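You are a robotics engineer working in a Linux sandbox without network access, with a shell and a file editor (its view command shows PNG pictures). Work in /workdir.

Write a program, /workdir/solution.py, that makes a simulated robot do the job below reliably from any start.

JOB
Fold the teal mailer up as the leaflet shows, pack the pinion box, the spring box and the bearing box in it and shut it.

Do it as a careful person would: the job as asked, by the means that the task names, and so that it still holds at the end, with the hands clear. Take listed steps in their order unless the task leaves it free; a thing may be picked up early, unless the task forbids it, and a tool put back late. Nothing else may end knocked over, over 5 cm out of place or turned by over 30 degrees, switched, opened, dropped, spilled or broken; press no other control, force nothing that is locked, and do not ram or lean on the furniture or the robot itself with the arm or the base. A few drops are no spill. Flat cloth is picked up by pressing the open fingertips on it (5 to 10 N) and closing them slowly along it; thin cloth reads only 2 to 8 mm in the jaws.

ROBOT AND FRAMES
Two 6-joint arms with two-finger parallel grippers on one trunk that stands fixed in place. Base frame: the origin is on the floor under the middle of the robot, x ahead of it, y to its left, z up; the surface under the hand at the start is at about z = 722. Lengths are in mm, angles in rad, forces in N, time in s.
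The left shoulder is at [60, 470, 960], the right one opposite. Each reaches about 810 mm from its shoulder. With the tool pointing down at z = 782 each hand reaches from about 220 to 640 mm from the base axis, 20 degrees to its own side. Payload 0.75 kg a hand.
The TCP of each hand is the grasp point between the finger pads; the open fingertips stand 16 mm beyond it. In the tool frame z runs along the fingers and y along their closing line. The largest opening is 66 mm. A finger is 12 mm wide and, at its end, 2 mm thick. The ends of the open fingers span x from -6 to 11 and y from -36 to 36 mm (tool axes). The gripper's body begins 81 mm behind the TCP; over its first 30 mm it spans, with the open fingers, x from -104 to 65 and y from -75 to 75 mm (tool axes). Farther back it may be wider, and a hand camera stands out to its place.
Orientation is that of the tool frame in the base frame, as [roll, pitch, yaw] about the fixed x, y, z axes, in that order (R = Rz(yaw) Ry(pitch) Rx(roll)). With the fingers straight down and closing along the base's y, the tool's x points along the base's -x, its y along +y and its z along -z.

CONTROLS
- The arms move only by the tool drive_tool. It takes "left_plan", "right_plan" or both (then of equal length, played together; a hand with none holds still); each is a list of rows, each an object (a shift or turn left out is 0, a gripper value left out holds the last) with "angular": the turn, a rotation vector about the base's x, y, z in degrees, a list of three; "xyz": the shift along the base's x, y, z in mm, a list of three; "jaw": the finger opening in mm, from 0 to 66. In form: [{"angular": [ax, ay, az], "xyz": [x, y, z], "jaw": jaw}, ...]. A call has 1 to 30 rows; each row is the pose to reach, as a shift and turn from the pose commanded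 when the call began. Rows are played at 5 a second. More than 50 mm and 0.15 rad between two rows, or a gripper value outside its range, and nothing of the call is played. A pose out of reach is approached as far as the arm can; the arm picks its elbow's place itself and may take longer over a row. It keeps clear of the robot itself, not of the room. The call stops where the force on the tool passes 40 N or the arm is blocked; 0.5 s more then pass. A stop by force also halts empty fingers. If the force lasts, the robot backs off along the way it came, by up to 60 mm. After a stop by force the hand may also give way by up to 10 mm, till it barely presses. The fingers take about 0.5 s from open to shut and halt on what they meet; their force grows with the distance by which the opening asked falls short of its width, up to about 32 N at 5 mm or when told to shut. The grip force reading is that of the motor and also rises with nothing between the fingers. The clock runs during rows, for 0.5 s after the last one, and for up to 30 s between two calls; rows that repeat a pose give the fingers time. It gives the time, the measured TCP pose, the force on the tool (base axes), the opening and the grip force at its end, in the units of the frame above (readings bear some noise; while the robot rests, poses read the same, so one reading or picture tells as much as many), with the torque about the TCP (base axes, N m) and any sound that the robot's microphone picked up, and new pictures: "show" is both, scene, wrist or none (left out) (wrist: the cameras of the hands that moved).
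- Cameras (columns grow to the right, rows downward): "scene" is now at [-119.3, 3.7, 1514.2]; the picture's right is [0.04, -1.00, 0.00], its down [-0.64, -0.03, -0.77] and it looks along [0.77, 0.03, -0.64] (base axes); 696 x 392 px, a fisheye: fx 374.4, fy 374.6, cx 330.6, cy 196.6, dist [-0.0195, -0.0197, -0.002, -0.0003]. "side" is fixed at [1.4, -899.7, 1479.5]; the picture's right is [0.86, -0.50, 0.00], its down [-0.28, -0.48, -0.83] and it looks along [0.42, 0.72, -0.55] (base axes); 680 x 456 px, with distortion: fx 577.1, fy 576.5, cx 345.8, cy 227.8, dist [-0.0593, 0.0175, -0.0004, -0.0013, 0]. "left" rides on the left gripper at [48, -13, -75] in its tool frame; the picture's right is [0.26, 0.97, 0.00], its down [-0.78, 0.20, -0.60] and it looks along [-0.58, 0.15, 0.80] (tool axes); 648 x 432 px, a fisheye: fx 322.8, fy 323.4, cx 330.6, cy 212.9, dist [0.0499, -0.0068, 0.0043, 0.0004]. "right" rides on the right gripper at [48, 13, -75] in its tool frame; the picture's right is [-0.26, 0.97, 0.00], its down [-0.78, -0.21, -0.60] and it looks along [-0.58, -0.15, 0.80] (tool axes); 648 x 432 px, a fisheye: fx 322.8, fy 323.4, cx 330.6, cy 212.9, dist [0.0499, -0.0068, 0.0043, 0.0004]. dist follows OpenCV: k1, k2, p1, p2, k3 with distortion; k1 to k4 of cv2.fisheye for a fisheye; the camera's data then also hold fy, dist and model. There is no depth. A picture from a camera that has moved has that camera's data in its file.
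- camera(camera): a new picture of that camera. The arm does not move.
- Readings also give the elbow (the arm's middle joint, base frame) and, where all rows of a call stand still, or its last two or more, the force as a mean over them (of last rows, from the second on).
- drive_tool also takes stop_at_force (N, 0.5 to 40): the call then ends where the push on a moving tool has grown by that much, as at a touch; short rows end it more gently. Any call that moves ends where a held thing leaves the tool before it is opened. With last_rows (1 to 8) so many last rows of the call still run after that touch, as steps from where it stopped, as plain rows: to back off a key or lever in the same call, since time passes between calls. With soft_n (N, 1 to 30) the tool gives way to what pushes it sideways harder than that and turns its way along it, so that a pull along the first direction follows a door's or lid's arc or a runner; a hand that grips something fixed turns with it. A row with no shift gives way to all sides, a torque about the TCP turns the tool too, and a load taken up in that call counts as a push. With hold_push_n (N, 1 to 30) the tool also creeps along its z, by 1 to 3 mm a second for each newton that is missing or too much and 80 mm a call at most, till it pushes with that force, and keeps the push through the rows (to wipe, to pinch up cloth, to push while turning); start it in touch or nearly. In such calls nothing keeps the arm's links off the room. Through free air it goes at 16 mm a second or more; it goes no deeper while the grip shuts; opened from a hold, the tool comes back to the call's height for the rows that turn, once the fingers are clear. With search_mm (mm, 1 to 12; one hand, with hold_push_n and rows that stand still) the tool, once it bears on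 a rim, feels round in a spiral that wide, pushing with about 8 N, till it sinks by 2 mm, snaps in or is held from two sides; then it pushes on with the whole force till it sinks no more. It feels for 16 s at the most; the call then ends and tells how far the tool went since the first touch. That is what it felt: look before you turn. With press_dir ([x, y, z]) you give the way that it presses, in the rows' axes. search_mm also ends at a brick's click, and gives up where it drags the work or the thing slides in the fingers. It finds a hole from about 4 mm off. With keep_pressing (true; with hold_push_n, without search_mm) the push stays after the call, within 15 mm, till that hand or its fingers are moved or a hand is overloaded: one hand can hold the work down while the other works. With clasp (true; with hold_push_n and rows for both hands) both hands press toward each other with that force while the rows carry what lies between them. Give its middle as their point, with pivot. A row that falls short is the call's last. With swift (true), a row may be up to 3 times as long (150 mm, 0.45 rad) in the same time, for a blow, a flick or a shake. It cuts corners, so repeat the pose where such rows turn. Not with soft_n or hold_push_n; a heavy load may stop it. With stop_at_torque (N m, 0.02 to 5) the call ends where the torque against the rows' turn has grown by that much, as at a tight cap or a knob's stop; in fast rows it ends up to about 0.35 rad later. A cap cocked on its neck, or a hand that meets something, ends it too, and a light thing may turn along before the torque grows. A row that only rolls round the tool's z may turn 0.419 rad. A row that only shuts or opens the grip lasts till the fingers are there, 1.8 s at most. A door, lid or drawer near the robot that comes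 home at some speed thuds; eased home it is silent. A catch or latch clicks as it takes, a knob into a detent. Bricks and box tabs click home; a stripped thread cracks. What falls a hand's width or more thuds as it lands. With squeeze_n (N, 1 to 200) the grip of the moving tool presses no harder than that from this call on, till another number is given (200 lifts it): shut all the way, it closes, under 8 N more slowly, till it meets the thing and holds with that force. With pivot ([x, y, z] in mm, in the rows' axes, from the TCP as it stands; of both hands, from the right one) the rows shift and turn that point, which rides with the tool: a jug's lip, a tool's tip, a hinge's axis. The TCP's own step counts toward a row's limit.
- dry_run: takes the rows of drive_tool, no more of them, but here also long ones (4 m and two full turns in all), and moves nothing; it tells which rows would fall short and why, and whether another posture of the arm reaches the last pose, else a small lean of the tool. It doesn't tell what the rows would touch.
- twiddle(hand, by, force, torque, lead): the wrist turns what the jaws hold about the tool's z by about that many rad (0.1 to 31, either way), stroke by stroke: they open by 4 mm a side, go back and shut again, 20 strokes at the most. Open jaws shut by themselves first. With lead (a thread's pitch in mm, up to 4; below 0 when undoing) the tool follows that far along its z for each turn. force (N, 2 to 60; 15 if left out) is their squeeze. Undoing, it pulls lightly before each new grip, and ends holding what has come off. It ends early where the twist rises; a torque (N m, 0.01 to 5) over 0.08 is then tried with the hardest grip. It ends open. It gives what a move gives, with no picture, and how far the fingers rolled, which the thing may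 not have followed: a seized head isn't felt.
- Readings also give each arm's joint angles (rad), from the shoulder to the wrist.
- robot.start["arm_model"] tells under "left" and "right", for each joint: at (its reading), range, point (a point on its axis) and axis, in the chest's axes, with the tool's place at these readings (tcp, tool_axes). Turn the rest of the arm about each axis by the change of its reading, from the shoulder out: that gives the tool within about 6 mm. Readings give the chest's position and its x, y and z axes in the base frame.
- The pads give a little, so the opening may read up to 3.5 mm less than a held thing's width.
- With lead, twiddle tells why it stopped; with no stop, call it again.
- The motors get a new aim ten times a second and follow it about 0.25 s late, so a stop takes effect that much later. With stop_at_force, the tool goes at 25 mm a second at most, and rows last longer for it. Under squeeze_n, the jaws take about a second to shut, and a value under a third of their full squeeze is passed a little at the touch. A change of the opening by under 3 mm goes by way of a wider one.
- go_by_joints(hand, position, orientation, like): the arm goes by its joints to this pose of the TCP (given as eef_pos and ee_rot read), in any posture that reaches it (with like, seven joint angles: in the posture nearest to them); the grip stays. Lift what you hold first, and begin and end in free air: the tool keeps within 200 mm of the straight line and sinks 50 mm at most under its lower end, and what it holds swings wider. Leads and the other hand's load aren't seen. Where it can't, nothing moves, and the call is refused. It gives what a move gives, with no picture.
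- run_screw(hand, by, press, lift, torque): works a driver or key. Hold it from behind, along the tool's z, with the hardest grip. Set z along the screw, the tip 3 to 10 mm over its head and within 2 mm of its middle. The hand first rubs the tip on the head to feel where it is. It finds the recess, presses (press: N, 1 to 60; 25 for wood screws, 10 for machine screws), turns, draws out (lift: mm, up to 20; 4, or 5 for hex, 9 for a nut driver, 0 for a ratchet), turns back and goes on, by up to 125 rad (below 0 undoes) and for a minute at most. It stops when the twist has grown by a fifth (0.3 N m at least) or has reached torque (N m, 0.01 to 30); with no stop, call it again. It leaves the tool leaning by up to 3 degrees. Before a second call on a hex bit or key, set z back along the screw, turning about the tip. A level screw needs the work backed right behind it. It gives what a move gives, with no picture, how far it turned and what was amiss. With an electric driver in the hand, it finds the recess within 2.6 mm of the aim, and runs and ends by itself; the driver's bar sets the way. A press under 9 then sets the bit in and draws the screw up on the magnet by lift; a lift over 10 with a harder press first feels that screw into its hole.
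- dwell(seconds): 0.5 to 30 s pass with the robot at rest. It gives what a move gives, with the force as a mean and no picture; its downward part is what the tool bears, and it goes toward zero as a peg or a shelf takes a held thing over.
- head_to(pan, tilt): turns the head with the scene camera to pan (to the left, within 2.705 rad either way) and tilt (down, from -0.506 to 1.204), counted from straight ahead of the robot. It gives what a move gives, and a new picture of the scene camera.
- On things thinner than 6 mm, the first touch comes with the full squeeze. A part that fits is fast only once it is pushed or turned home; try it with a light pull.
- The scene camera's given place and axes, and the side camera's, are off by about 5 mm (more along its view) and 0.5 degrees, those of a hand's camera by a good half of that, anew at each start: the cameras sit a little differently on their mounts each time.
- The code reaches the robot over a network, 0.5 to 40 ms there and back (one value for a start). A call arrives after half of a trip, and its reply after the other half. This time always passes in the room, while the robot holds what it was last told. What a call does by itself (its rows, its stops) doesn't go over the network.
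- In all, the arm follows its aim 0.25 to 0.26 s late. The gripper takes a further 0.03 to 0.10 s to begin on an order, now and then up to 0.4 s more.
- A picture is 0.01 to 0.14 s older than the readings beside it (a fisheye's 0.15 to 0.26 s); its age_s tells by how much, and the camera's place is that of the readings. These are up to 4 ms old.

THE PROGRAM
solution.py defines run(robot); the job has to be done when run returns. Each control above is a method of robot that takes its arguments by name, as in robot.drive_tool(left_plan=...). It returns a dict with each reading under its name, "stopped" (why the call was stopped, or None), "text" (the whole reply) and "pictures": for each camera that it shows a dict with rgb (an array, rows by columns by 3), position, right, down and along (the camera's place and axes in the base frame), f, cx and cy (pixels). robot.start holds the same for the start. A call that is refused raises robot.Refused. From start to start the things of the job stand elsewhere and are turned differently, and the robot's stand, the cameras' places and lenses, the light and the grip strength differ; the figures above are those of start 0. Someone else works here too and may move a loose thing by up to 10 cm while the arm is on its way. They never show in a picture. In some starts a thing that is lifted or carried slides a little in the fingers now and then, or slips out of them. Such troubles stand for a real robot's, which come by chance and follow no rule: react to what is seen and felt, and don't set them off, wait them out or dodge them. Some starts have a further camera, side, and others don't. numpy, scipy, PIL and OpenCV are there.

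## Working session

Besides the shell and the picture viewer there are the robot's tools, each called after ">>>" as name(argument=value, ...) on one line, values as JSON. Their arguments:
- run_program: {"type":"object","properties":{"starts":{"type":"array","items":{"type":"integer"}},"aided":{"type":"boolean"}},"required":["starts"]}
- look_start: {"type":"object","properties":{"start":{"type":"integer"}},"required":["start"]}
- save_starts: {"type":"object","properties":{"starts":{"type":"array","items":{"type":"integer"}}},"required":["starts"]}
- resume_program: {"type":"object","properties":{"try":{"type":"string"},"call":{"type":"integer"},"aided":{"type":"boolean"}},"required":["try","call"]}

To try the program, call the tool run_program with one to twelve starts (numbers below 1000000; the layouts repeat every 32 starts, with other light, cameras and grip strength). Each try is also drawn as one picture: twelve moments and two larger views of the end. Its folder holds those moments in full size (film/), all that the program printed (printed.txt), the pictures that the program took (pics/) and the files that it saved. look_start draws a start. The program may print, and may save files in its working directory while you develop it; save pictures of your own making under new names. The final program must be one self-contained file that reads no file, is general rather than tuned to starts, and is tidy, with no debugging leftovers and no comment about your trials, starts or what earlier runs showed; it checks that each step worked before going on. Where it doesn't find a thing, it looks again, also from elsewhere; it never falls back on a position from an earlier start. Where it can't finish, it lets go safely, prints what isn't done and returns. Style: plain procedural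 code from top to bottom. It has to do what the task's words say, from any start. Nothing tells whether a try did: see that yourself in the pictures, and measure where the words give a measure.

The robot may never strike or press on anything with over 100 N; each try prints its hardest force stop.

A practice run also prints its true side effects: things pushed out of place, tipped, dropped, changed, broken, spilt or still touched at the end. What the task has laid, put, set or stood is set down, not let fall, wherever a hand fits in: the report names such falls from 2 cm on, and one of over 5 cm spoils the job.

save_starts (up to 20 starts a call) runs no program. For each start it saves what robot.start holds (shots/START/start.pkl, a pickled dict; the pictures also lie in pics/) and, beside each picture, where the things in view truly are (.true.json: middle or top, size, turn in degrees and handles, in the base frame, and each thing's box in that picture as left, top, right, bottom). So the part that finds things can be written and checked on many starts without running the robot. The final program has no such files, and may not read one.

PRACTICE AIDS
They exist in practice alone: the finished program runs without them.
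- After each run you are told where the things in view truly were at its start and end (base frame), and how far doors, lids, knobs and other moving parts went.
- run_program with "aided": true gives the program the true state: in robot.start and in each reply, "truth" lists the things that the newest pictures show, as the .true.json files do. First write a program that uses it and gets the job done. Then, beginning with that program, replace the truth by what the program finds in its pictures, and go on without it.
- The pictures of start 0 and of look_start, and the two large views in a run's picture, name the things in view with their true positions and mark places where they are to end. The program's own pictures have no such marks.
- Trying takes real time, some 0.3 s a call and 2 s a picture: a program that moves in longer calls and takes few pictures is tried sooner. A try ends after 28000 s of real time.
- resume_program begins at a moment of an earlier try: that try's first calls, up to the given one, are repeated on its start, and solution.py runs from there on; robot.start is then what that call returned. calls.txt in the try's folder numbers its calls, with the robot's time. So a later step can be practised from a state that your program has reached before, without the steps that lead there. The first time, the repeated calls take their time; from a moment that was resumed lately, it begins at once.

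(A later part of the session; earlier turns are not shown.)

```bash
cd /workdir; cat dev/main.py dev/drv.py
```

```text
from job import *

# ---------------------------------------------------------------- the steps
VIEWPOINTS = {"left": ((0, 60, -90, 0, 0), (60, 0, 0, 0, 0), (30, 60, -90, 42, 90), (30, 30, 90, 0, 0),
                       (-20, 0, 0, 15, 90), (60, 60, -100, 42, -90), (40, 0, 180, 0, 0)),
              "right": ((0, -30, 75, 10, 0), (30, -60, 85, 42, 90), (60, -60, 10, 0, 0), (30, -140, 90, 18, 180),
                        (30, -60, 90, 42, -90), (0, -120, 0, 10, -90))}


def survey(robot):
    """Finds the blank, measures the errors of arms and cameras on its outline, and notes where the tray is."""
    park(robot, "left", "right")
    for pan, tilt in ((0.1, 0.95), (0.5, 0.85), (-0.4, 0.85), (0.1, 0.6), (None, None)):
        if pan is None:
            raise Trouble("the blank is not to be seen")
        robot.head_to(pan=pan, tilt=tilt)
        scene = pictures(robot, "scene")[0]
        set_frame((400, 120), 0)
        if search_mailer(scene, np.arange(-180, 180, 6)) > 0.55:
            break
    fit([scene], {"place": [10, 10, 5], "scene": CALIBRATION["scene"]})
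    views = []
    for hand in HANDS:
        own = []
        for dx, dy, *way in VIEWPOINTS[hand]:
            R = orient(*way)
            spot = np.clip(BOX["at"], [340, 100 if hand == "left" else 0, 0], [365, 200 if hand == "left" else 120, 999]) + [dx, dy, 0]
            P = spot - R @ ([48, 0, -75] + 250 * np.array([-0.6, 0, 0.8]))
            try:
                move(robot, step=45, **{hand: [(P + max(0, 300 - P[0]) * X, R, 66, None, True)]})
            except Trouble:
                continue
            own += pictures(robot, hand)
        ARM[hand]["mount"][:3] = find_fingers(own)
        views += own
        park(robot, hand)
    share = fit(views + [scene], CALIBRATION, (25, 15, 8, 5, 3, 2, 2)).sum(1)
    calibrated(robot, views + [scene], share)
    places = np.array([seek_part(robot, name)[:2] for name in SIZES])
    slope, level = np.polyfit(places[:, 0], places[:, 1], 1)
    ends = places[:, 0].mean() + np.array([-230, -135, 125, 220])
    ROOM["tray"] = ends, slope * ends + level + 50 * np.hypot(1, slope) - [95, 0, 0, 95]
    ROOM["far"] = max(596, max((BOX["axes"] @ [*corner, 0])[0] for name in PANELS for corner in OUTLINES[name]) + BOX["at"][0])


def calibrated(*a): pass


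def insist(robot, complaint, done, step, *arguments, tries=3, changed={}):
    """Repeats a step till the pictures show that it has worked."""
    for _ in range(tries):
        if done():
            return
        try:
            step(robot, *arguments)
        except Trouble as trouble:
            print("Trying again:", trouble)
            back_off(robot)
            look(robot, "left", changed=changed)
    if not done():
        raise Trouble(complaint)


def bend(robot, name, least, step, *arguments, tries=3):
    insist(robot, "the %s panel springs back" % name, lambda: BOX["angles"][name] >= least, step, *arguments,
           tries=tries, changed={name: (-45, 105)})


def lay_out(robot):
    insist(robot, "the blank does not follow", lambda: lies_at((330, 85), 20), drag_by_ear, (330, 85), 20)


def back_wall(robot):
    hold_base(robot, -33, -77, 90, 0, 18)
    bend(robot, "back", 12, lift_by_ear)
    bend(robot, "back", 80, fold_back_wall)
    unhold(robot)
    park(robot, "right")


def move_up(robot):
    insist(robot, "the mailer does not follow", lambda: lies_at((386, 85), 1, 10), drag_by_tuck, (389, 85), 1)


def front_wall(robot):
    bend(robot, "front", 7, clamp_lift, "front", 30 * Y, 61, 1, 35)
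    hold_base(robot, 26, np.clip(110 - BOX["at"][1], -76, -52), 78, 90, 22)
    bend(robot, "front", 78, fold_front_wall)
    unhold(robot)


def ears(robot, side):
    if side == "left":
        hold_base(robot, 0, np.clip(125 - BOX["at"][1], -70, -45), 82, 90)
    else:
        hold_wall(robot, "left", "right")
    across, top = (-30, 38) if side == "left" else (-15, 33)
    bend(robot, side + " inner", 7, clamp_lift, side + " inner", across * X, 59.5, SIDES[side], top)
    for wall in ("back", "front"):
        bend(robot, "%s %s ear" % (side, wall), 72, fold_ear, side, wall)


def side_wall(robot, side):
    bend(robot, side + " outer", 25, raise_flap, side)
    insist(robot, "the walls are not upright", lambda: min(BOX["angles"]["front"], BOX["angles"]["back"]) >= 84, square_walls)
    insist(robot, "the side wall does not latch", lambda: side + " inner" in LATCHED, roll_flap, side, tries=1)
    unhold(robot)
    park(robot, "right")


def turn(robot, side, goal, yaw, middle):
    insist(robot, "the mailer does not turn", lambda: lies_at(goal, yaw, 20, 8), turn_round, side, goal, yaw, middle)


def pack(robot):
    floor, free = 3, None
    for name in SIZES:
        for attempt in range(5):
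            rank, R, pose = pick(robot, name)
            if rank and free is not None:
                R = rot_z(rad((free[2] - pose[2] + 90) % 180 - 90)) @ R
                move(robot, step=20, right=[over_part(free, TRAY_FLOOR + 40, R, 0), over_part(free, TRAY_FLOOR + 12, R, 0)])
                trim(robot, ["right"])
                move(robot, step=5, right=[over_part(free, TRAY_FLOOR + 4, R, jaw) for jaw in (0, 0, 66, 66, 66)])
                move(robot, step=25, right=[over_part(free, TRAY_FLOOR + 65, R, 66)])
            elif lay_in(robot, name, R, floor):
                floor, free = floor + HEIGHT, pose
                break
            park(robot, "right")
        else:
            raise Trouble("the %s does not arrive in the mailer" % name)
        park(robot, "right")


def wing(robot, side):
    other = "left" if side == "right" else "right"
    hold_wall(robot, other, other, -10, 81, 60, 24) if side == "left" else hold_wall(robot, other, other)
    bend(robot, side + " wing", 87, fold_wing, side)
    if side == "right":
        unhold(robot)
        park(robot, "left")


def close(robot):
    bend(robot, "tuck", 30, bend_tuck)
    bend(robot, "lid", 84, shut_lid, tries=1)
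    unhold(robot)
    park(robot, "right")


STEPS = (("finding the blank and the boxes", survey), ("laying the blank out", lay_out), ("the back wall", back_wall),
         ("moving the mailer up", move_up), ("the front wall", front_wall),
         ("the left ears", ears, "left"), ("the left wall", side_wall, "left"),
         ("turning the mailer round", turn, "left", (384, 115), 177, (368, 147)),
         ("the right ears", ears, "right"), ("the right wall", side_wall, "right"),
         ("turning it toward the tray", turn, "right", (362, 85), 90, (375, 100)), ("packing the boxes", pack),
         ("turning it back", turn, "left", (387, 100), 0, (375, 95)),
         ("the right wing", wing, "right"), ("the left wing", wing, "left"), ("shutting the lid", close))
"""dev driver: runs main.STEPS with logging, marks, truth comparison"""
import pickle, os, time, traceback
import core, see, find, job, main
from main import *
np.set_printoptions(suppress=True,precision=1,linewidth=200)
G={'n':0,'true':{},'gauge':np.zeros(3),'pics':{}}; OPT={'override':False}
NAMES={'front wall':'front','back wall':'back','lid':'lid','tuck flap':'tuck'}
for sd in SIDES: NAMES.update({sd+' front ear':sd+' front ear',sd+' back ear':sd+' back ear',sd+' lid wing':sd+' wing',sd+' outer wall':sd+' outer',sd+' wall top':sd+' top',sd+' inner wall':sd+' inner'})
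def short(n): return ''.join(w[0] for w in n.split()).upper() if ' ' in n else n
def absorb(r):
    fresh={}
    for t in r.get('truth',[]) or []:
        k=t['name'].replace('teal mailer ','')
        if 'now' in t and k in NAMES: fresh[NAMES[k]]=t['now']
        elif t['name']=='teal mailer': fresh['pose']=np.array([*t['centre'][:2],t['yaw']+90.]); fresh['tilt']=t['tilt']
        elif t['name'] in SIZES: fresh[t['name']]=(t['centre'],t['yaw'],t['tilt'])
    G['true'].update(fresh); G['fresh']=fresh
class Spy:
    def __init__(s,robot): s.rb=robot; s.start=robot.start; s.last=robot.start; s.Refused=robot.Refused
    def __getattr__(s,k):
        def f(**kw):
            r=getattr(s.rb,k)(**kw); G['n']+=1; s.last=r; absorb(r); G['clock']=r.get('clock',G.get('clock'))
            for c,p in (r.get('pictures') or {}).items(): p['call']=G['n']
            open('texts.txt','a').write('#### %d %s\n%s\n'%(G['n'],k,r['text'].split('truth')[0][:2500]))
            for l in r['text'].split('\n'):
                if k not in('camera','head_to') and l and not l.startswith(('left_','right_','clock','chest','head pan','truth','left joints','right joints','stops so')): print('   NOTE',G['n'],l[:170])
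            return r
        return f
def pose_error():
    e=np.r_[BOX['at'][:2],BOX['yaw']]-G['true']['pose']-G['gauge']; e[2]=(e[2]+180)%360-180; return e
def moved():
    T=G['true']; L=G.setdefault('said',{}); out=[]
    for k in HINGES:
        if k in T and abs(T[k]-L.get(k,0))>=3: out.append('%s=%.0f'%(short(k),T[k])); L[k]=T[k]
    return ' '.join(out)
def say(r,t,h='right'):
    e=''
    if 'pose' in G.get('fresh',{}):
        e=-pose_error(); e[:2]=BOX['axes'][:2,:2].T@e[:2]; e='box(%.0f,%.0f,%.0f)'%tuple(e)+(' tilt%d'%G['true']['tilt'] if G['true']['tilt']>1 else '')
    print('  ',G['n'],t,np.round(tip_now(h)).astype(int),'F',np.round(BOX['axes'].T@ARM[h]['force']).astype(int),'j%.0f'%ARM[h]['width'],moved(),e,flush=True)
def slim(views): return [{k:(np.zeros(6) if k=='wobble' else v) for k,v in w.items() if k!='colour'} for w in views]
def seen(r,views,before,changed,share):
    T=G['true']; A=BOX['angles']; o='  %d look %s (%.0f,%.0f,%.0f) s%.2f'%(G['n'],''.join(v['name'][0] for v in views),*BOX['at'][:2],BOX['yaw'],share)
    pickle.dump(dict(views=slim(views),before=before,changed=changed,true=dict(T),gauge=G['gauge'],arm=ARM,head=HEAD,latched=LATCHED,after=(BOX['at'],BOX['yaw'],A)),open('look%03d.pkl'%G['n'],'wb'))
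    if 'pose' not in T: print(o,' '.join('%s=%.0f'%(short(k),A[k]) for k in A if k in changed or abs(A[k]-before[2][k])>5),flush=True); return
    e=pose_error(); bad={k:A[k]-T[k] for k in HINGES if k in T and k not in LATCHED and abs(A[k]-T[k])>5}
    print(o,'err',e,' '.join('%s=%.0f/%.0f'%(short(k),A[k],T.get(k,0)) for k in A if k in changed or k in bad),'|',moved(),flush=True)
    if OPT['override']:
        if np.linalg.norm(e[:2])>6 or abs(e[2])>3: print('   OVERRIDE pose'); set_frame(BOX['at'][:2]-e[:2],BOX['yaw']-e[2])
        for k in HINGES:
            if k in T and k not in LATCHED and (k in bad or k in changed): A[k]=T[k]
def spotted(r,name,score,pose):
    T=G['true'].get(name); print('  %d spotted %s %.2f'%(G['n'],name,score),pose,T)
def calibrated(r,views,share):
    pickle.dump(dict(views=slim(views),true=dict(G['true']),start={k:v for k,v in r.start.items() if k!='pictures'}),open('calib.pkl','wb'))
    if 'pose' in G['true']: G['gauge']=np.zeros(3); G['gauge']=pose_error()
    print('  calibrated',len(views),share,BOX['at'],'%.1f'%BOX['yaw'],'gauge',G['gauge'])
    for h in HANDS: print('   ',h,np.degrees(ARM[h]['offset']),ARM[h]['mount']*[1,1,1,57,57,57])
_trim=core.trim
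def trim(r,hands,*a,**k):
    m0=[hand_pose(h,'goal')[0]-hand_pose(h)[0] for h in hands]; _trim(r,hands,*a,**k)
    for h,m in zip(hands,m0):
        if np.linalg.norm(m)>8 or np.linalg.norm(hand_pose(h,'goal')[0]-hand_pose(h)[0])>2.5: print('   trim',h,m,'->',hand_pose(h,'goal')[0]-hand_pose(h)[0])
for m in (find,job,main):
    for k in ('say','seen','spotted','calibrated','trim'): setattr(m,k,globals()[k])
STATE=dict(ARM=ARM,BOX=BOX,HEAD=HEAD,ROOM=ROOM,LATCHED=LATCHED,G=G)
def mark(name): pickle.dump(STATE,open('%s.pkl'%name,'wb')); print('MARK',name,'call',G['n'],'t=%.0f'%(G.get('clock') or 0),flush=True)
def restore(path):
    for k,v in pickle.load(open('/workdir/runs/%s.pkl'%path,'rb')).items(): STATE[k].clear(); STATE[k].update(v)
def drive(robot,first=0,last=99,resume=None,override=False):
    r=Spy(robot); OPT['override']=override; t0=time.time()
    if resume: restore(resume)
    else: begin(r); absorb(robot.start)
    for i,(what,step,*args) in list(enumerate(main.STEPS))[first:last+1]:
        print('==',i,what,flush=True)
        try: step(r,*args)
        except Trouble as e:
            print('TROUBLE',e,'at',' < '.join('%s:%d'%(f.name,f.lineno) for f in traceback.extract_tb(e.__traceback__)[::-1][:6])); r.camera(camera='scene'); print(moved()); break
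        mark('m%d'%i)
    print('real %.0f s, cpu %.0f s'%(time.time()-t0,time.process_time())); return r
```

```bash
cd /workdir; cat dev/see.py dev/find.py
```

```text
from model import *
import cv2

TABLE = 722.0
TIP = np.array([2.0, 0, 16])
BOX = {"angles": {name: 0.0 for name in HINGES}}
HEAD = {"shift": np.zeros(6)}
EAR = [(54.3, 80), (110.3, 80), (109, 103.5), (95, 129), (54.3, 129)]
OUTLINES = {"base": [(-51.5, -83), (51.5, -83), (51.5, 83), (-51.5, 83)],
            "front": [(-112.5, -82), (-51.5, -82), (-51.5, 82), (-112.5, 82), (-112.5, 10), (-108.3, 8.7), (-103, 0), (-108.3, -8.7), (-112.5, -10)],
            "back": [(51.5, -82), (112.5, -82), (112.5, 82), (51.5, 82)],
            "lid": [(112.5, -74), (212, -74), (212, 74), (112.5, 74)],
            "tuck": [(212, -68.5), (246, -68.5), (260.5, -62.5), (266.5, -48), (266.5, 48), (260.5, 62.5), (246, 68.5), (212, 68.5)]}
for side, s in SIDES.items():
    for part, corners in (("back ear", EAR), ("front ear", [(-x, y) for x, y in EAR[::-1]]),
                          ("wing", [(114.5, 74), (204.5, 74), (187, 125.5), (157, 125.5), (145, 117.5), (130, 104.5), (119, 90), (114.5, 77)]),
                          ("outer", [(-52.8, 83.3), (52.8, 83.3), (52.8, 144.5), (-52.8, 144.5)]),
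                          ("top", [(-52.8, 144.5), (52.8, 144.5), (52.8, 151.5), (-52.8, 151.5)]),
                          ("inner", [(-49.3, 151.5), (49.3, 151.5), (46, 211), (-46, 211)])):
        OUTLINES[side + " " + part] = [(x, s * y) for x, y in corners[::s]]
PANELS = list(OUTLINES)


def lineage(name):
    return [name] + (lineage(HINGES[name][0]) if name in HINGES else [])


def chart_blank():
    """A map of the flat blank by panel, and points along the panels' edges."""
    chart, points = np.full((600, 600), 255, np.uint8), []
    for index, name in enumerate(PANELS):
        cv2.fillPoly(chart, [np.int32((np.array(OUTLINES[name]) + 300) * 16)], index, shift=4)
    for index, name in enumerate(PANELS):
        corners = np.array(OUTLINES[name], float)
        for a, b in zip(corners, np.roll(corners, -1, 0)):
            length = np.linalg.norm(b - a)
            out = np.array([b[1] - a[1], a[0] - b[0]]) / length
            for p in (a + (b - a) * t / length for t in np.arange(2.5, length - 2.4, 4)):
                beyond = chart[tuple(np.int32(np.round(p + 2 * out + 300))[::-1])]
                hinged = beyond < 255 and (lineage(name)[1:2] == [PANELS[beyond]] or lineage(PANELS[beyond])[1:2] == [name])
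                if abs(p[0]) > 13 or abs(p[1]) < 200:
                    points.append([*p, *out, index, not hinged])
    return chart, np.array(points)


CHART, EDGES = chart_blank()
CARRIES = {hinge: np.array([hinge in lineage(name) for name in PANELS]) for hinge in HINGES}


def set_frame(at, yaw):
    BOX.update(at=np.array([at[0], at[1], TABLE], float), yaw=float(yaw), axes=rot_z(rad(yaw)))


def placed_panels():
    frames = [panel_frame(name, BOX["angles"]) for name in PANELS]
    return np.array([BOX["axes"] @ R for R, _ in frames]), np.array([BOX["at"] + BOX["axes"] @ t for _, t in frames])


# ---------------------------------------------------------------- pictures
def view_of(name, picture):
    """A picture with its camera's place; a hand's camera is tied to that hand's joints."""
    left, _, right = np.linalg.svd(np.column_stack([picture[k] for k in ("right", "down", "along")]))
    view = dict(picture, name=name, at=np.array(picture["position"], float), axes=left @ right, wobble=np.zeros(6),
                colour=cv2.GaussianBlur(picture["rgb"].astype(np.float32), (0, 0), 0.8))
    if name in ARM:
        P, R = ARM[name]["pose"]
        view.update(joints=ARM[name]["read"], at=R.T @ (view["at"] - P), axes=R.T @ view["axes"])
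    return view


def camera_pose(view):
    at, axes = view["at"], view["axes"]
    if view["name"] in ARM:
        arm = ARM[view["name"]]
        P, R = chain(view["name"], view["joints"] + arm["offset"])[:2]
        turn = R @ rotmat(arm["mount"][3:])
        at, axes = P + R @ TIP + turn @ (at + arm["mount"][:3] - TIP), turn @ axes
    else:
        at, axes = at + HEAD["shift"][:3], rotmat(HEAD["shift"][3:]) @ axes
    return at + view["wobble"][:3], rotmat(view["wobble"][3:]) @ axes


def project(view, points, pose=None):
    at, axes = pose or camera_pose(view)
    p = (points - at) @ axes
    flat = np.hypot(p[..., 0], p[..., 1]) + 1e-9
    angle = np.arctan2(flat, p[..., 2])
    bent = angle * np.polyval([*view["dist"][::-1], 1], np.minimum(angle, 1.4) ** 2) / flat
    return np.stack([view["cx"] + view["f"] * bent * p[..., 0], view["cy"] + view["fy"] * bent * p[..., 1]], -1)


def sample(view, pixels):
    return cv2.remap(view["colour"], pixels.astype(np.float32), None, cv2.INTER_LINEAR)


def teal_of(colour):
    """Near 0.6 on the mailer, below 0 on wood and on the card's cut edges."""
    return (np.minimum(colour[..., 1], 1.1 * colour[..., 2]) - colour[..., 0]) / (colour.max(-1) + 20)


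def is_robot(colour):
    return (colour.max(-1) < 95) & (np.ptp(colour, axis=-1) < 0.25 * colour.max(-1) + 6)


def first_hit(eye, points, turns, shifts):
    """How far along the rays from the eye to the points they first meet the mailer (1 at the point)."""
    origin, ray = np.einsum("pji,pj->pi", turns, eye - shifts), np.einsum("pji,nj->pni", turns, points - eye)
    share = (1.5 - origin[:, 2:]) / np.where(np.abs(ray[..., 2]) < 1e-6, 1e-6, ray[..., 2])
    cell = np.clip(origin[:, None, :2] + share[..., None] * ray[..., :2] + 300.5, 0, 599).astype(int)
    inside = (CHART[cell[..., 1], cell[..., 0]] == np.arange(len(PANELS))[:, None]) & (share > 0)
    return np.where(inside, share, np.inf)


def visible_edges(view, wanted=None):
    """The points where teal should end in this picture: outlines, and cut edges that show their brown core."""
    (eye, axes), (turns, shifts) = camera_pose(view), placed_panels()
    edges = EDGES if wanted is None else EDGES[wanted[EDGES[:, 4].astype(int)]]
    panel, rows = edges[:, 4].astype(int), np.arange(len(edges))
    R, t = turns[panel], shifts[panel]
    facing = np.einsum("ni,ni->n", R[:, :, 2], eye - t) > 1.5
    points = np.einsum("nij,nj->ni", R, np.c_[edges[:, :2], 3.0 * facing]) + t
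    out = np.einsum("nij,nj->ni", R[:, :, :2], edges[:, 2:4])
    distance = np.linalg.norm(eye - points, axis=1)
    toward = (eye - points) / distance[:, None]
    across = np.cross(np.cross(R[:, :, 2], out), toward)
    across *= (np.sign((across * out).sum(1)) / np.maximum(np.linalg.norm(across, axis=1), 1e-6))[:, None]
    hits = first_hit(eye, points - 1.0 * out, turns, shifts)
    hits[panel, rows] = np.inf
    clear = hits.min(0) > 1 - 3 / distance
    outline = np.isinf(first_hit(eye, points + across * (2 + distance / 150)[:, None], turns, shifts).min(0))
    core = (edges[:, 5] > 0) & ((out * toward).sum(1) * 3 * view["f"] / distance > 2)
    broad = (across * out).sum(1) * 40 * view["f"] / distance > 4
    pixels = project(view, points, (eye, axes))
    keep = clear & broad & (outline | core) & (pixels > 4).all(1) & (pixels < np.array(view["rgb"].shape[1::-1]) - 5).all(1)
    points, pixels, across, along = points[keep], pixels[keep], across[keep], np.cross(R[:, :, 2], out)[keep]
    slopes = np.stack([project(view, points + step, (eye, axes)) - pixels for step in np.eye(3) * 0.1], -1) / 0.1
    tangent = np.einsum("nij,nj->ni", slopes, along)
    normal = tangent[:, ::-1] * [1, -1] / np.linalg.norm(tangent, axis=1)[:, None]
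    gain = np.einsum("ni,nij->nj", normal, slopes)
    sign = np.sign((gain * across).sum(1))[:, None]
    return points, panel[keep], pixels, normal * sign, gain * sign


def find_edges(view, pixels, normal, reach):
    """Looks along each normal, reach pixels either way: the offset of the edge, and 1 if found, -1 if not, 0 if hidden."""
    half = int(reach.max() * 2) + 1
    steps = np.arange(-half - 5, half + 6) / 2
    colour = sample(view, pixels[:, None] + normal[:, None] * steps[:, None])
    teal, level = teal_of(colour), colour @ np.float32([-1, 0.5, 0.5])
    hidden, offsets = is_robot(colour), steps[5:-5]
    drop = (level[:, :-4] - level[:, 4:])[:, 3:-3]
    outer = np.minimum(teal[:, 8:-2], teal[:, 10:])
    valid = ((teal[:, :-10] > 0.2) & (outer < np.minimum(0.2, teal[:, :-10] - 0.25)) & ~hidden[:, 10:] & (drop > 8)
             & (np.abs(offsets) <= reach[:, None]) & (drop >= (level[:, :-4] - level[:, 4:])[:, 2:-4]) & (drop > (level[:, :-4] - level[:, 4:])[:, 4:-2]))
    best = np.where(valid, np.sqrt(np.abs(drop)) * (1 - 0.6 * np.abs(offsets) / reach[:, None]), 0).argmax(1)
    rows = np.arange(len(best))
    a, b, c = [(level[:, :-4] - level[:, 4:])[rows, best + k] for k in (2, 3, 4)]
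    offset = offsets[best] + 0.25 * (a - c) / np.minimum(a - 2 * b + c, -1e-3)
    covered = hidden[:, half + 5 - 4] | hidden[:, half + 5 + 5]
    return offset, np.where(valid.any(1), 1, np.where(covered, 0, -1))


def twists_of(view, key):
    """For each number of a parameter, how it moves the mailer as this camera sees it (shift, turn about the origin)."""
    spin = lambda axes, at: np.c_[np.cross(at, axes), axes]
    rigid = lambda axes, at: -np.r_[np.c_[axes, 0 * axes], spin(axes, at)]
    eye = camera_pose(view)[0]
    if key == "place":
        return np.r_[np.eye(6)[:2], spin(Z[None], BOX["at"]) * rad(1)]
    if key in HINGES:
        parent, out, distance = HINGES[key]
        R, t = panel_frame(parent, BOX["angles"])
        return spin((BOX["axes"] @ R @ np.cross(out, Z))[None], BOX["at"] + BOX["axes"] @ (R @ (out * distance + 1.5 * Z) + t)) * rad(1)
    if key == id(view) or key == view["name"] == "scene":
        return rigid(np.eye(3), eye)
    if key in ((view["name"], "offset"), (view["name"], "mount")):
        P, R, axes, points = chain(view["name"], view["joints"] + ARM[view["name"]]["offset"])
        return rigid(R.T, P + R @ TIP) if key[1] == "mount" else -spin(axes, points)


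def adjust(views, key, change):
    if key == "place":
        set_frame(BOX["at"][:2] + change[:2], BOX["yaw"] + change[2])
    elif key in HINGES:
        BOX["angles"][key] += change[0]
    elif key == "scene":
        HEAD["shift"] = HEAD["shift"] + change
    elif isinstance(key, tuple):
        ARM[key[0]][key[1]] = ARM[key[0]][key[1]] + change
    else:
        next(view for view in views if id(view) == key)["wobble"] += change


def fit(views, spreads, reaches=(10, 6, 4, 2.5, 2), wanted=None):
    """Moves the parameters (key: how far each may well be off) till the model's edges lie on those seen.
    Gives for each panel how many of its edge points were found and how many were missed."""
    spreads = {**spreads, **{id(view): [0.6] * 3 + [0.0015] * 3 for view in views}}
    prior = 1 / np.concatenate([np.ravel(s) for s in spreads.values()]) ** 2
    ends, total = np.cumsum([np.size(s) for s in spreads.values()]), np.zeros(len(prior))
    for reach in reaches:
        blocks = []
        for view in views:
            points, panel, pixels, normal, gain = visible_edges(view, wanted)
            if not len(points):
                continue
            scale = np.linalg.norm(gain, axis=1)
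            offset, state = find_edges(view, pixels, normal, np.clip(reach * scale, 1.5, 45))
            lever, columns = np.c_[gain, np.cross(points, gain)], []
            for key, spread in spreads.items():
                twists = twists_of(view, key)
                column = np.zeros((len(points), np.size(spread))) if twists is None else lever @ twists.T
                columns.append(column * CARRIES[key][panel, None] if key in HINGES else column)
            blocks.append((np.hstack(columns), offset, state, np.hypot(0.5, 0.5 * scale), np.hypot(0.6, 0.3 * reach * scale), panel))
        if not blocks:
            return np.zeros((2, len(PANELS)))
        slopes, offset, state, noise, limit, panel = [np.concatenate(part) for part in zip(*blocks)]
        change = np.zeros(len(prior))
        for widen in (3, 2, 1.4, 1, 1, 1):
            weight = (state > 0) / (1 + ((offset - slopes @ change) / (widen * limit)) ** 2) ** 2 / (2 * noise) ** 2
            change = np.linalg.solve((slopes.T * weight) @ slopes + np.diag(prior), (slopes.T * weight) @ offset - prior * total)
        total += change
        for key, part in zip(spreads, np.split(change, ends[:-1])):
            adjust(views, key, part)
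    found = (state > 0) & (np.abs(offset - slopes @ change) < 2.2 * noise)
    return np.array([np.bincount(panel[chosen], minlength=len(PANELS)) for chosen in (found, ~found & (state != 0))])


def from_above(view, height, middle, size, cell):
    """The picture laid on a level plane: columns along x, rows along y."""
    steps = (np.arange(size) - size // 2) * cell
    x, y = np.meshgrid(middle[0] + steps, middle[1] + steps)
    return sample(view, project(view, np.stack([x, y, np.full_like(x, height)], -1)))


def search_mailer(view, yaws, cell=4.0):
    """Slides the model's shadow, as cast from the camera, over the teal in the picture."""
    middle, eye = np.array([420.0, 120.0]), camera_pose(view)[0]
    colour = from_above(view, TABLE, middle, 261, cell)
    votes = np.where(teal_of(colour) > 0.2, 1.0, np.where(is_robot(colour), -0.2, -1.0)).astype(np.float32)
    for _ in range(2):
        at, results = BOX["at"][:2], []
        for yaw in yaws:
            set_frame(at, yaw)
            shadow = np.zeros((171, 171), np.uint8)
            for name, R, t in zip(PANELS, *placed_panels()):
                ray = np.c_[OUTLINES[name], np.full(len(OUTLINES[name]), 1.5)] @ R.T + t - eye
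                corners = eye[:2] + ray[:, :2] * (TABLE - eye[2]) / ray[:, 2:]
                cv2.fillPoly(shadow, [np.int32(((corners - at) / cell + 85) * 16)], 1, shift=4)
            _, score, _, spot = cv2.minMaxLoc(cv2.matchTemplate(votes, shadow.astype(np.float32), cv2.TM_CCORR))
            results.append((score, score / shadow.sum(), yaw, spot))
        _, share, yaw, spot = max(results)
        set_frame(middle + (np.array(spot) + 85 - 130) * cell, yaw)
        yaws = yaw + np.arange(-4, 5, 2)
    return share


def find_fingers(views):
    """How far a hand's camera sits off its given place, from the outline of the open fingertips in its pictures."""
    view, pose = dict(views[0], colour=np.mean([v["colour"].max(-1) for v in views], 0)), (views[0]["at"], views[0]["axes"])
    ends = [(x, s * 33, 16.5, 0, 0, 1) for s in (1, -1) for x in np.linspace(0.3, 6.3, 8)]
    flanks = [(-1.7 - 0.26 * d, s * (33 + 0.06 * d), 16 - d, -1, 0, 0.26) for s in (1, -1) for d in np.linspace(2, 26, 8)]
    points, out = np.split(np.array(ends + flanks), 2, axis=1)
    pixels = project(view, points, pose)
    normal = (project(view, points + 0.1 * np.cross(out, Y), pose) - pixels)[:, ::-1] * [1, -1]
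    normal *= (np.sign(((project(view, points + 0.1 * out, pose) - pixels) * normal).sum(1)) / np.linalg.norm(normal, axis=1))[:, None]
    shift, grid = np.zeros(3), np.mgrid[-7:8, -7:8, -7:8].reshape(3, -1).T
    for step, width in ((1.7, 3), (0.5, 1.5), (0.12, 1.2)):
        trials = shift + grid * step
        pixels = project(view, points - trials[:, None], pose)
        contrast = sample(view, pixels + width * normal) - sample(view, pixels - width * normal)
        shift = trials[np.sqrt(np.maximum(contrast, 0)).mean(1).argmax()]
    return shift
from see import *

# ---------------------------------------------------------------- looking
CALIBRATION = {"place": [10, 10, 3], "scene": [5] * 3 + [0.009] * 3}
for hand in HANDS:
    CALIBRATION.update({(hand, "offset"): [0.01] * 3 + [0.02] * 2 + [0.05], (hand, "mount"): [0.3] * 3 + [0.004] * 3})
LATCHED = set()


def pictures(robot, *cameras):
    take_readings(robot.dwell(seconds=0.5))
    return [view_of(name, robot.camera(camera=name)["pictures"][name]) for name in cameras]


def support(views, wanted, reach=4):
    """How well the pictures bear out the edges of these panels."""
    total = 0.0
    for view in views:
        points, _, pixels, normal, gain = visible_edges(view, wanted)
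        if len(points):
            limit = np.clip(reach * np.linalg.norm(gain, axis=1), 1.5, 45)
            offset, state = find_edges(view, pixels, normal, limit)
            total += np.where(state > 0, 1 - np.minimum(1, (offset / limit) ** 2), 0.3 * state).sum()
    return total


def locate(views, changed):
    """Fits the mailer to new pictures; changed gives the range to search for each hinge that was worked on.
    Gives the share of the model's edge points that were found."""
    steady = ~np.any([np.zeros(len(PANELS), bool)] + [CARRIES[name] for name in changed], axis=0)
    loose = {name: [3] for name in HINGES if name not in LATCHED}
    fit(views, {"place": [10, 10, 5]}, (14, 8, 5), steady)
    for name, (low, high) in changed.items():
        scores = []
        for angle in np.arange(low, high + 1, 5.0):
            BOX["angles"][name] = angle
            scores.append((support(views, CARRIES[name]), angle))
        BOX["angles"][name], loose[name] = max(scores)[1], [6]
    found, missed = fit(views, {"place": [4, 4, 2], **loose}, (6, 4, 2.5, 2)).sum(1)
    return found / max(found + missed, 60)


def look(robot, *hands, changed={}):
    """Brings the mailer's place and angles up to date, searching the whole table if it isn't where it was."""
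    views, before = pictures(robot, "scene", *hands), (BOX["at"], BOX["yaw"], dict(BOX["angles"]))
    share = locate(views, changed)
    if share < 0.5:
        BOX["angles"].update(before[2])
        search_mailer(views[0], before[1] + np.arange(-60, 61, 6))
        share = locate(views, changed)
    seen(robot, views, before, changed, share)
    return views


def seen(*a): pass


# ---------------------------------------------------------------- the small boxes
SIZES = {"pinion box": (62, 44), "spring box": (56, 40), "bearing box": (50, 36)}
HEIGHT, TRAY_FLOOR = 16, 726.0


def tint(colour, name):
    """Two maps: high on the red, yellow or purple of the box of that name, and high on white."""
    red, green, blue = np.moveaxis(colour, -1, 0)
    level = {"pinion box": red - np.maximum(green, blue) - np.abs(green - blue), "spring box": np.minimum(red, green) - blue,
             "bearing box": 1.4 * (np.minimum(1.5 * red, blue) - green)}[name]
    return np.dstack([np.maximum(level / (colour.max(-1) + 20), 0), colour.min(-1) / 255])


def part_match(view, name, top, poses):
    """For each x, y, yaw: how far the box's coloured faces and the white band on its top stand out."""
    half, eye = np.array(SIZES[name]) / 2, camera_pose(view)[0]
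    along, across = np.linspace(-1, 1, 7) * (half[0] - 3), np.linspace(-1, 1, 5) * (half[1] - 3)
    face = [(u, v * half[1]) for u in along for v in (0.85, 0.4, -0.1)]
    band = [(u, v * half[1]) for u in along for v in (-0.4, -0.8)]
    rim = np.array([(u, s * half[1], 0, s) for u in along for s in (1, -1)] + [(s * half[0], v, s, 0) for v in across for s in (1, -1)])
    c, s = np.cos(rad(poses[:, 2])), np.sin(rad(poses[:, 2]))
    turn = np.stack([np.c_[c, s], np.c_[-s, c]], 1)
    edge, out = poses[:, None, :2] + rim[:, :2] @ turn, rim[:, 2:] @ turn
    near = ((eye[:2] - edge) * out).sum(-1) > 0

    def level(xy, z):
        return sample(view, project(view, np.concatenate([xy, np.broadcast_to(z, xy.shape[:2])[..., None]], -1))).mean(1)

    face, band = [level(poses[:, None, :2] + np.array(points) @ turn, top) for points in (face, band)]
    within, around = level(edge - 1.5 * out, top - 0.8 * HEIGHT * near), level(edge + 2.5 * out, top - HEIGHT * near)
    colour = 0.5 * face[:, 0] + 0.7 * within[:, 0] - around[:, 0] - 0.2 * band[:, 0]
    return colour + np.minimum(0.5 * (band[:, 1] - around[:, 1]), colour)


def find_part(view, name, floor=TRAY_FLOOR, middle=(430, -40), span=620):
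    """The best match for a box in one picture: its score, and x, y and the yaw of its length."""
    view, top, size = dict(view, colour=tint(view["colour"], name)), floor + HEIGHT, int(span / 3)
    plan = from_above(view, top, middle, size, 3.0)[..., 0]
    spots, results = cv2.GaussianBlur(plan, (0, 0), 4) - cv2.GaussianBlur(plan, (0, 0), 12), []
    for _ in range(3):
        spot = cv2.minMaxLoc(spots)[3]
        cv2.circle(spots, spot, 14, -1, -1)
        pose = np.r_[np.array(middle) + (np.array(spot) - size // 2) * 3.0, 0]
        for step, turn, count in ((4, 15, 12), (1.4, 4, 4), (0.4, 1.2, 4)):
            poses = pose + np.mgrid[-4:5, -4:5, -count:count + 1].reshape(3, -1).T * [step, step, turn]
            scores = part_match(view, name, top, poses)
            pose = poses[scores.argmax()]
        results.append((scores.max(), pose))
    return max(results, key=lambda result: result[0])
```

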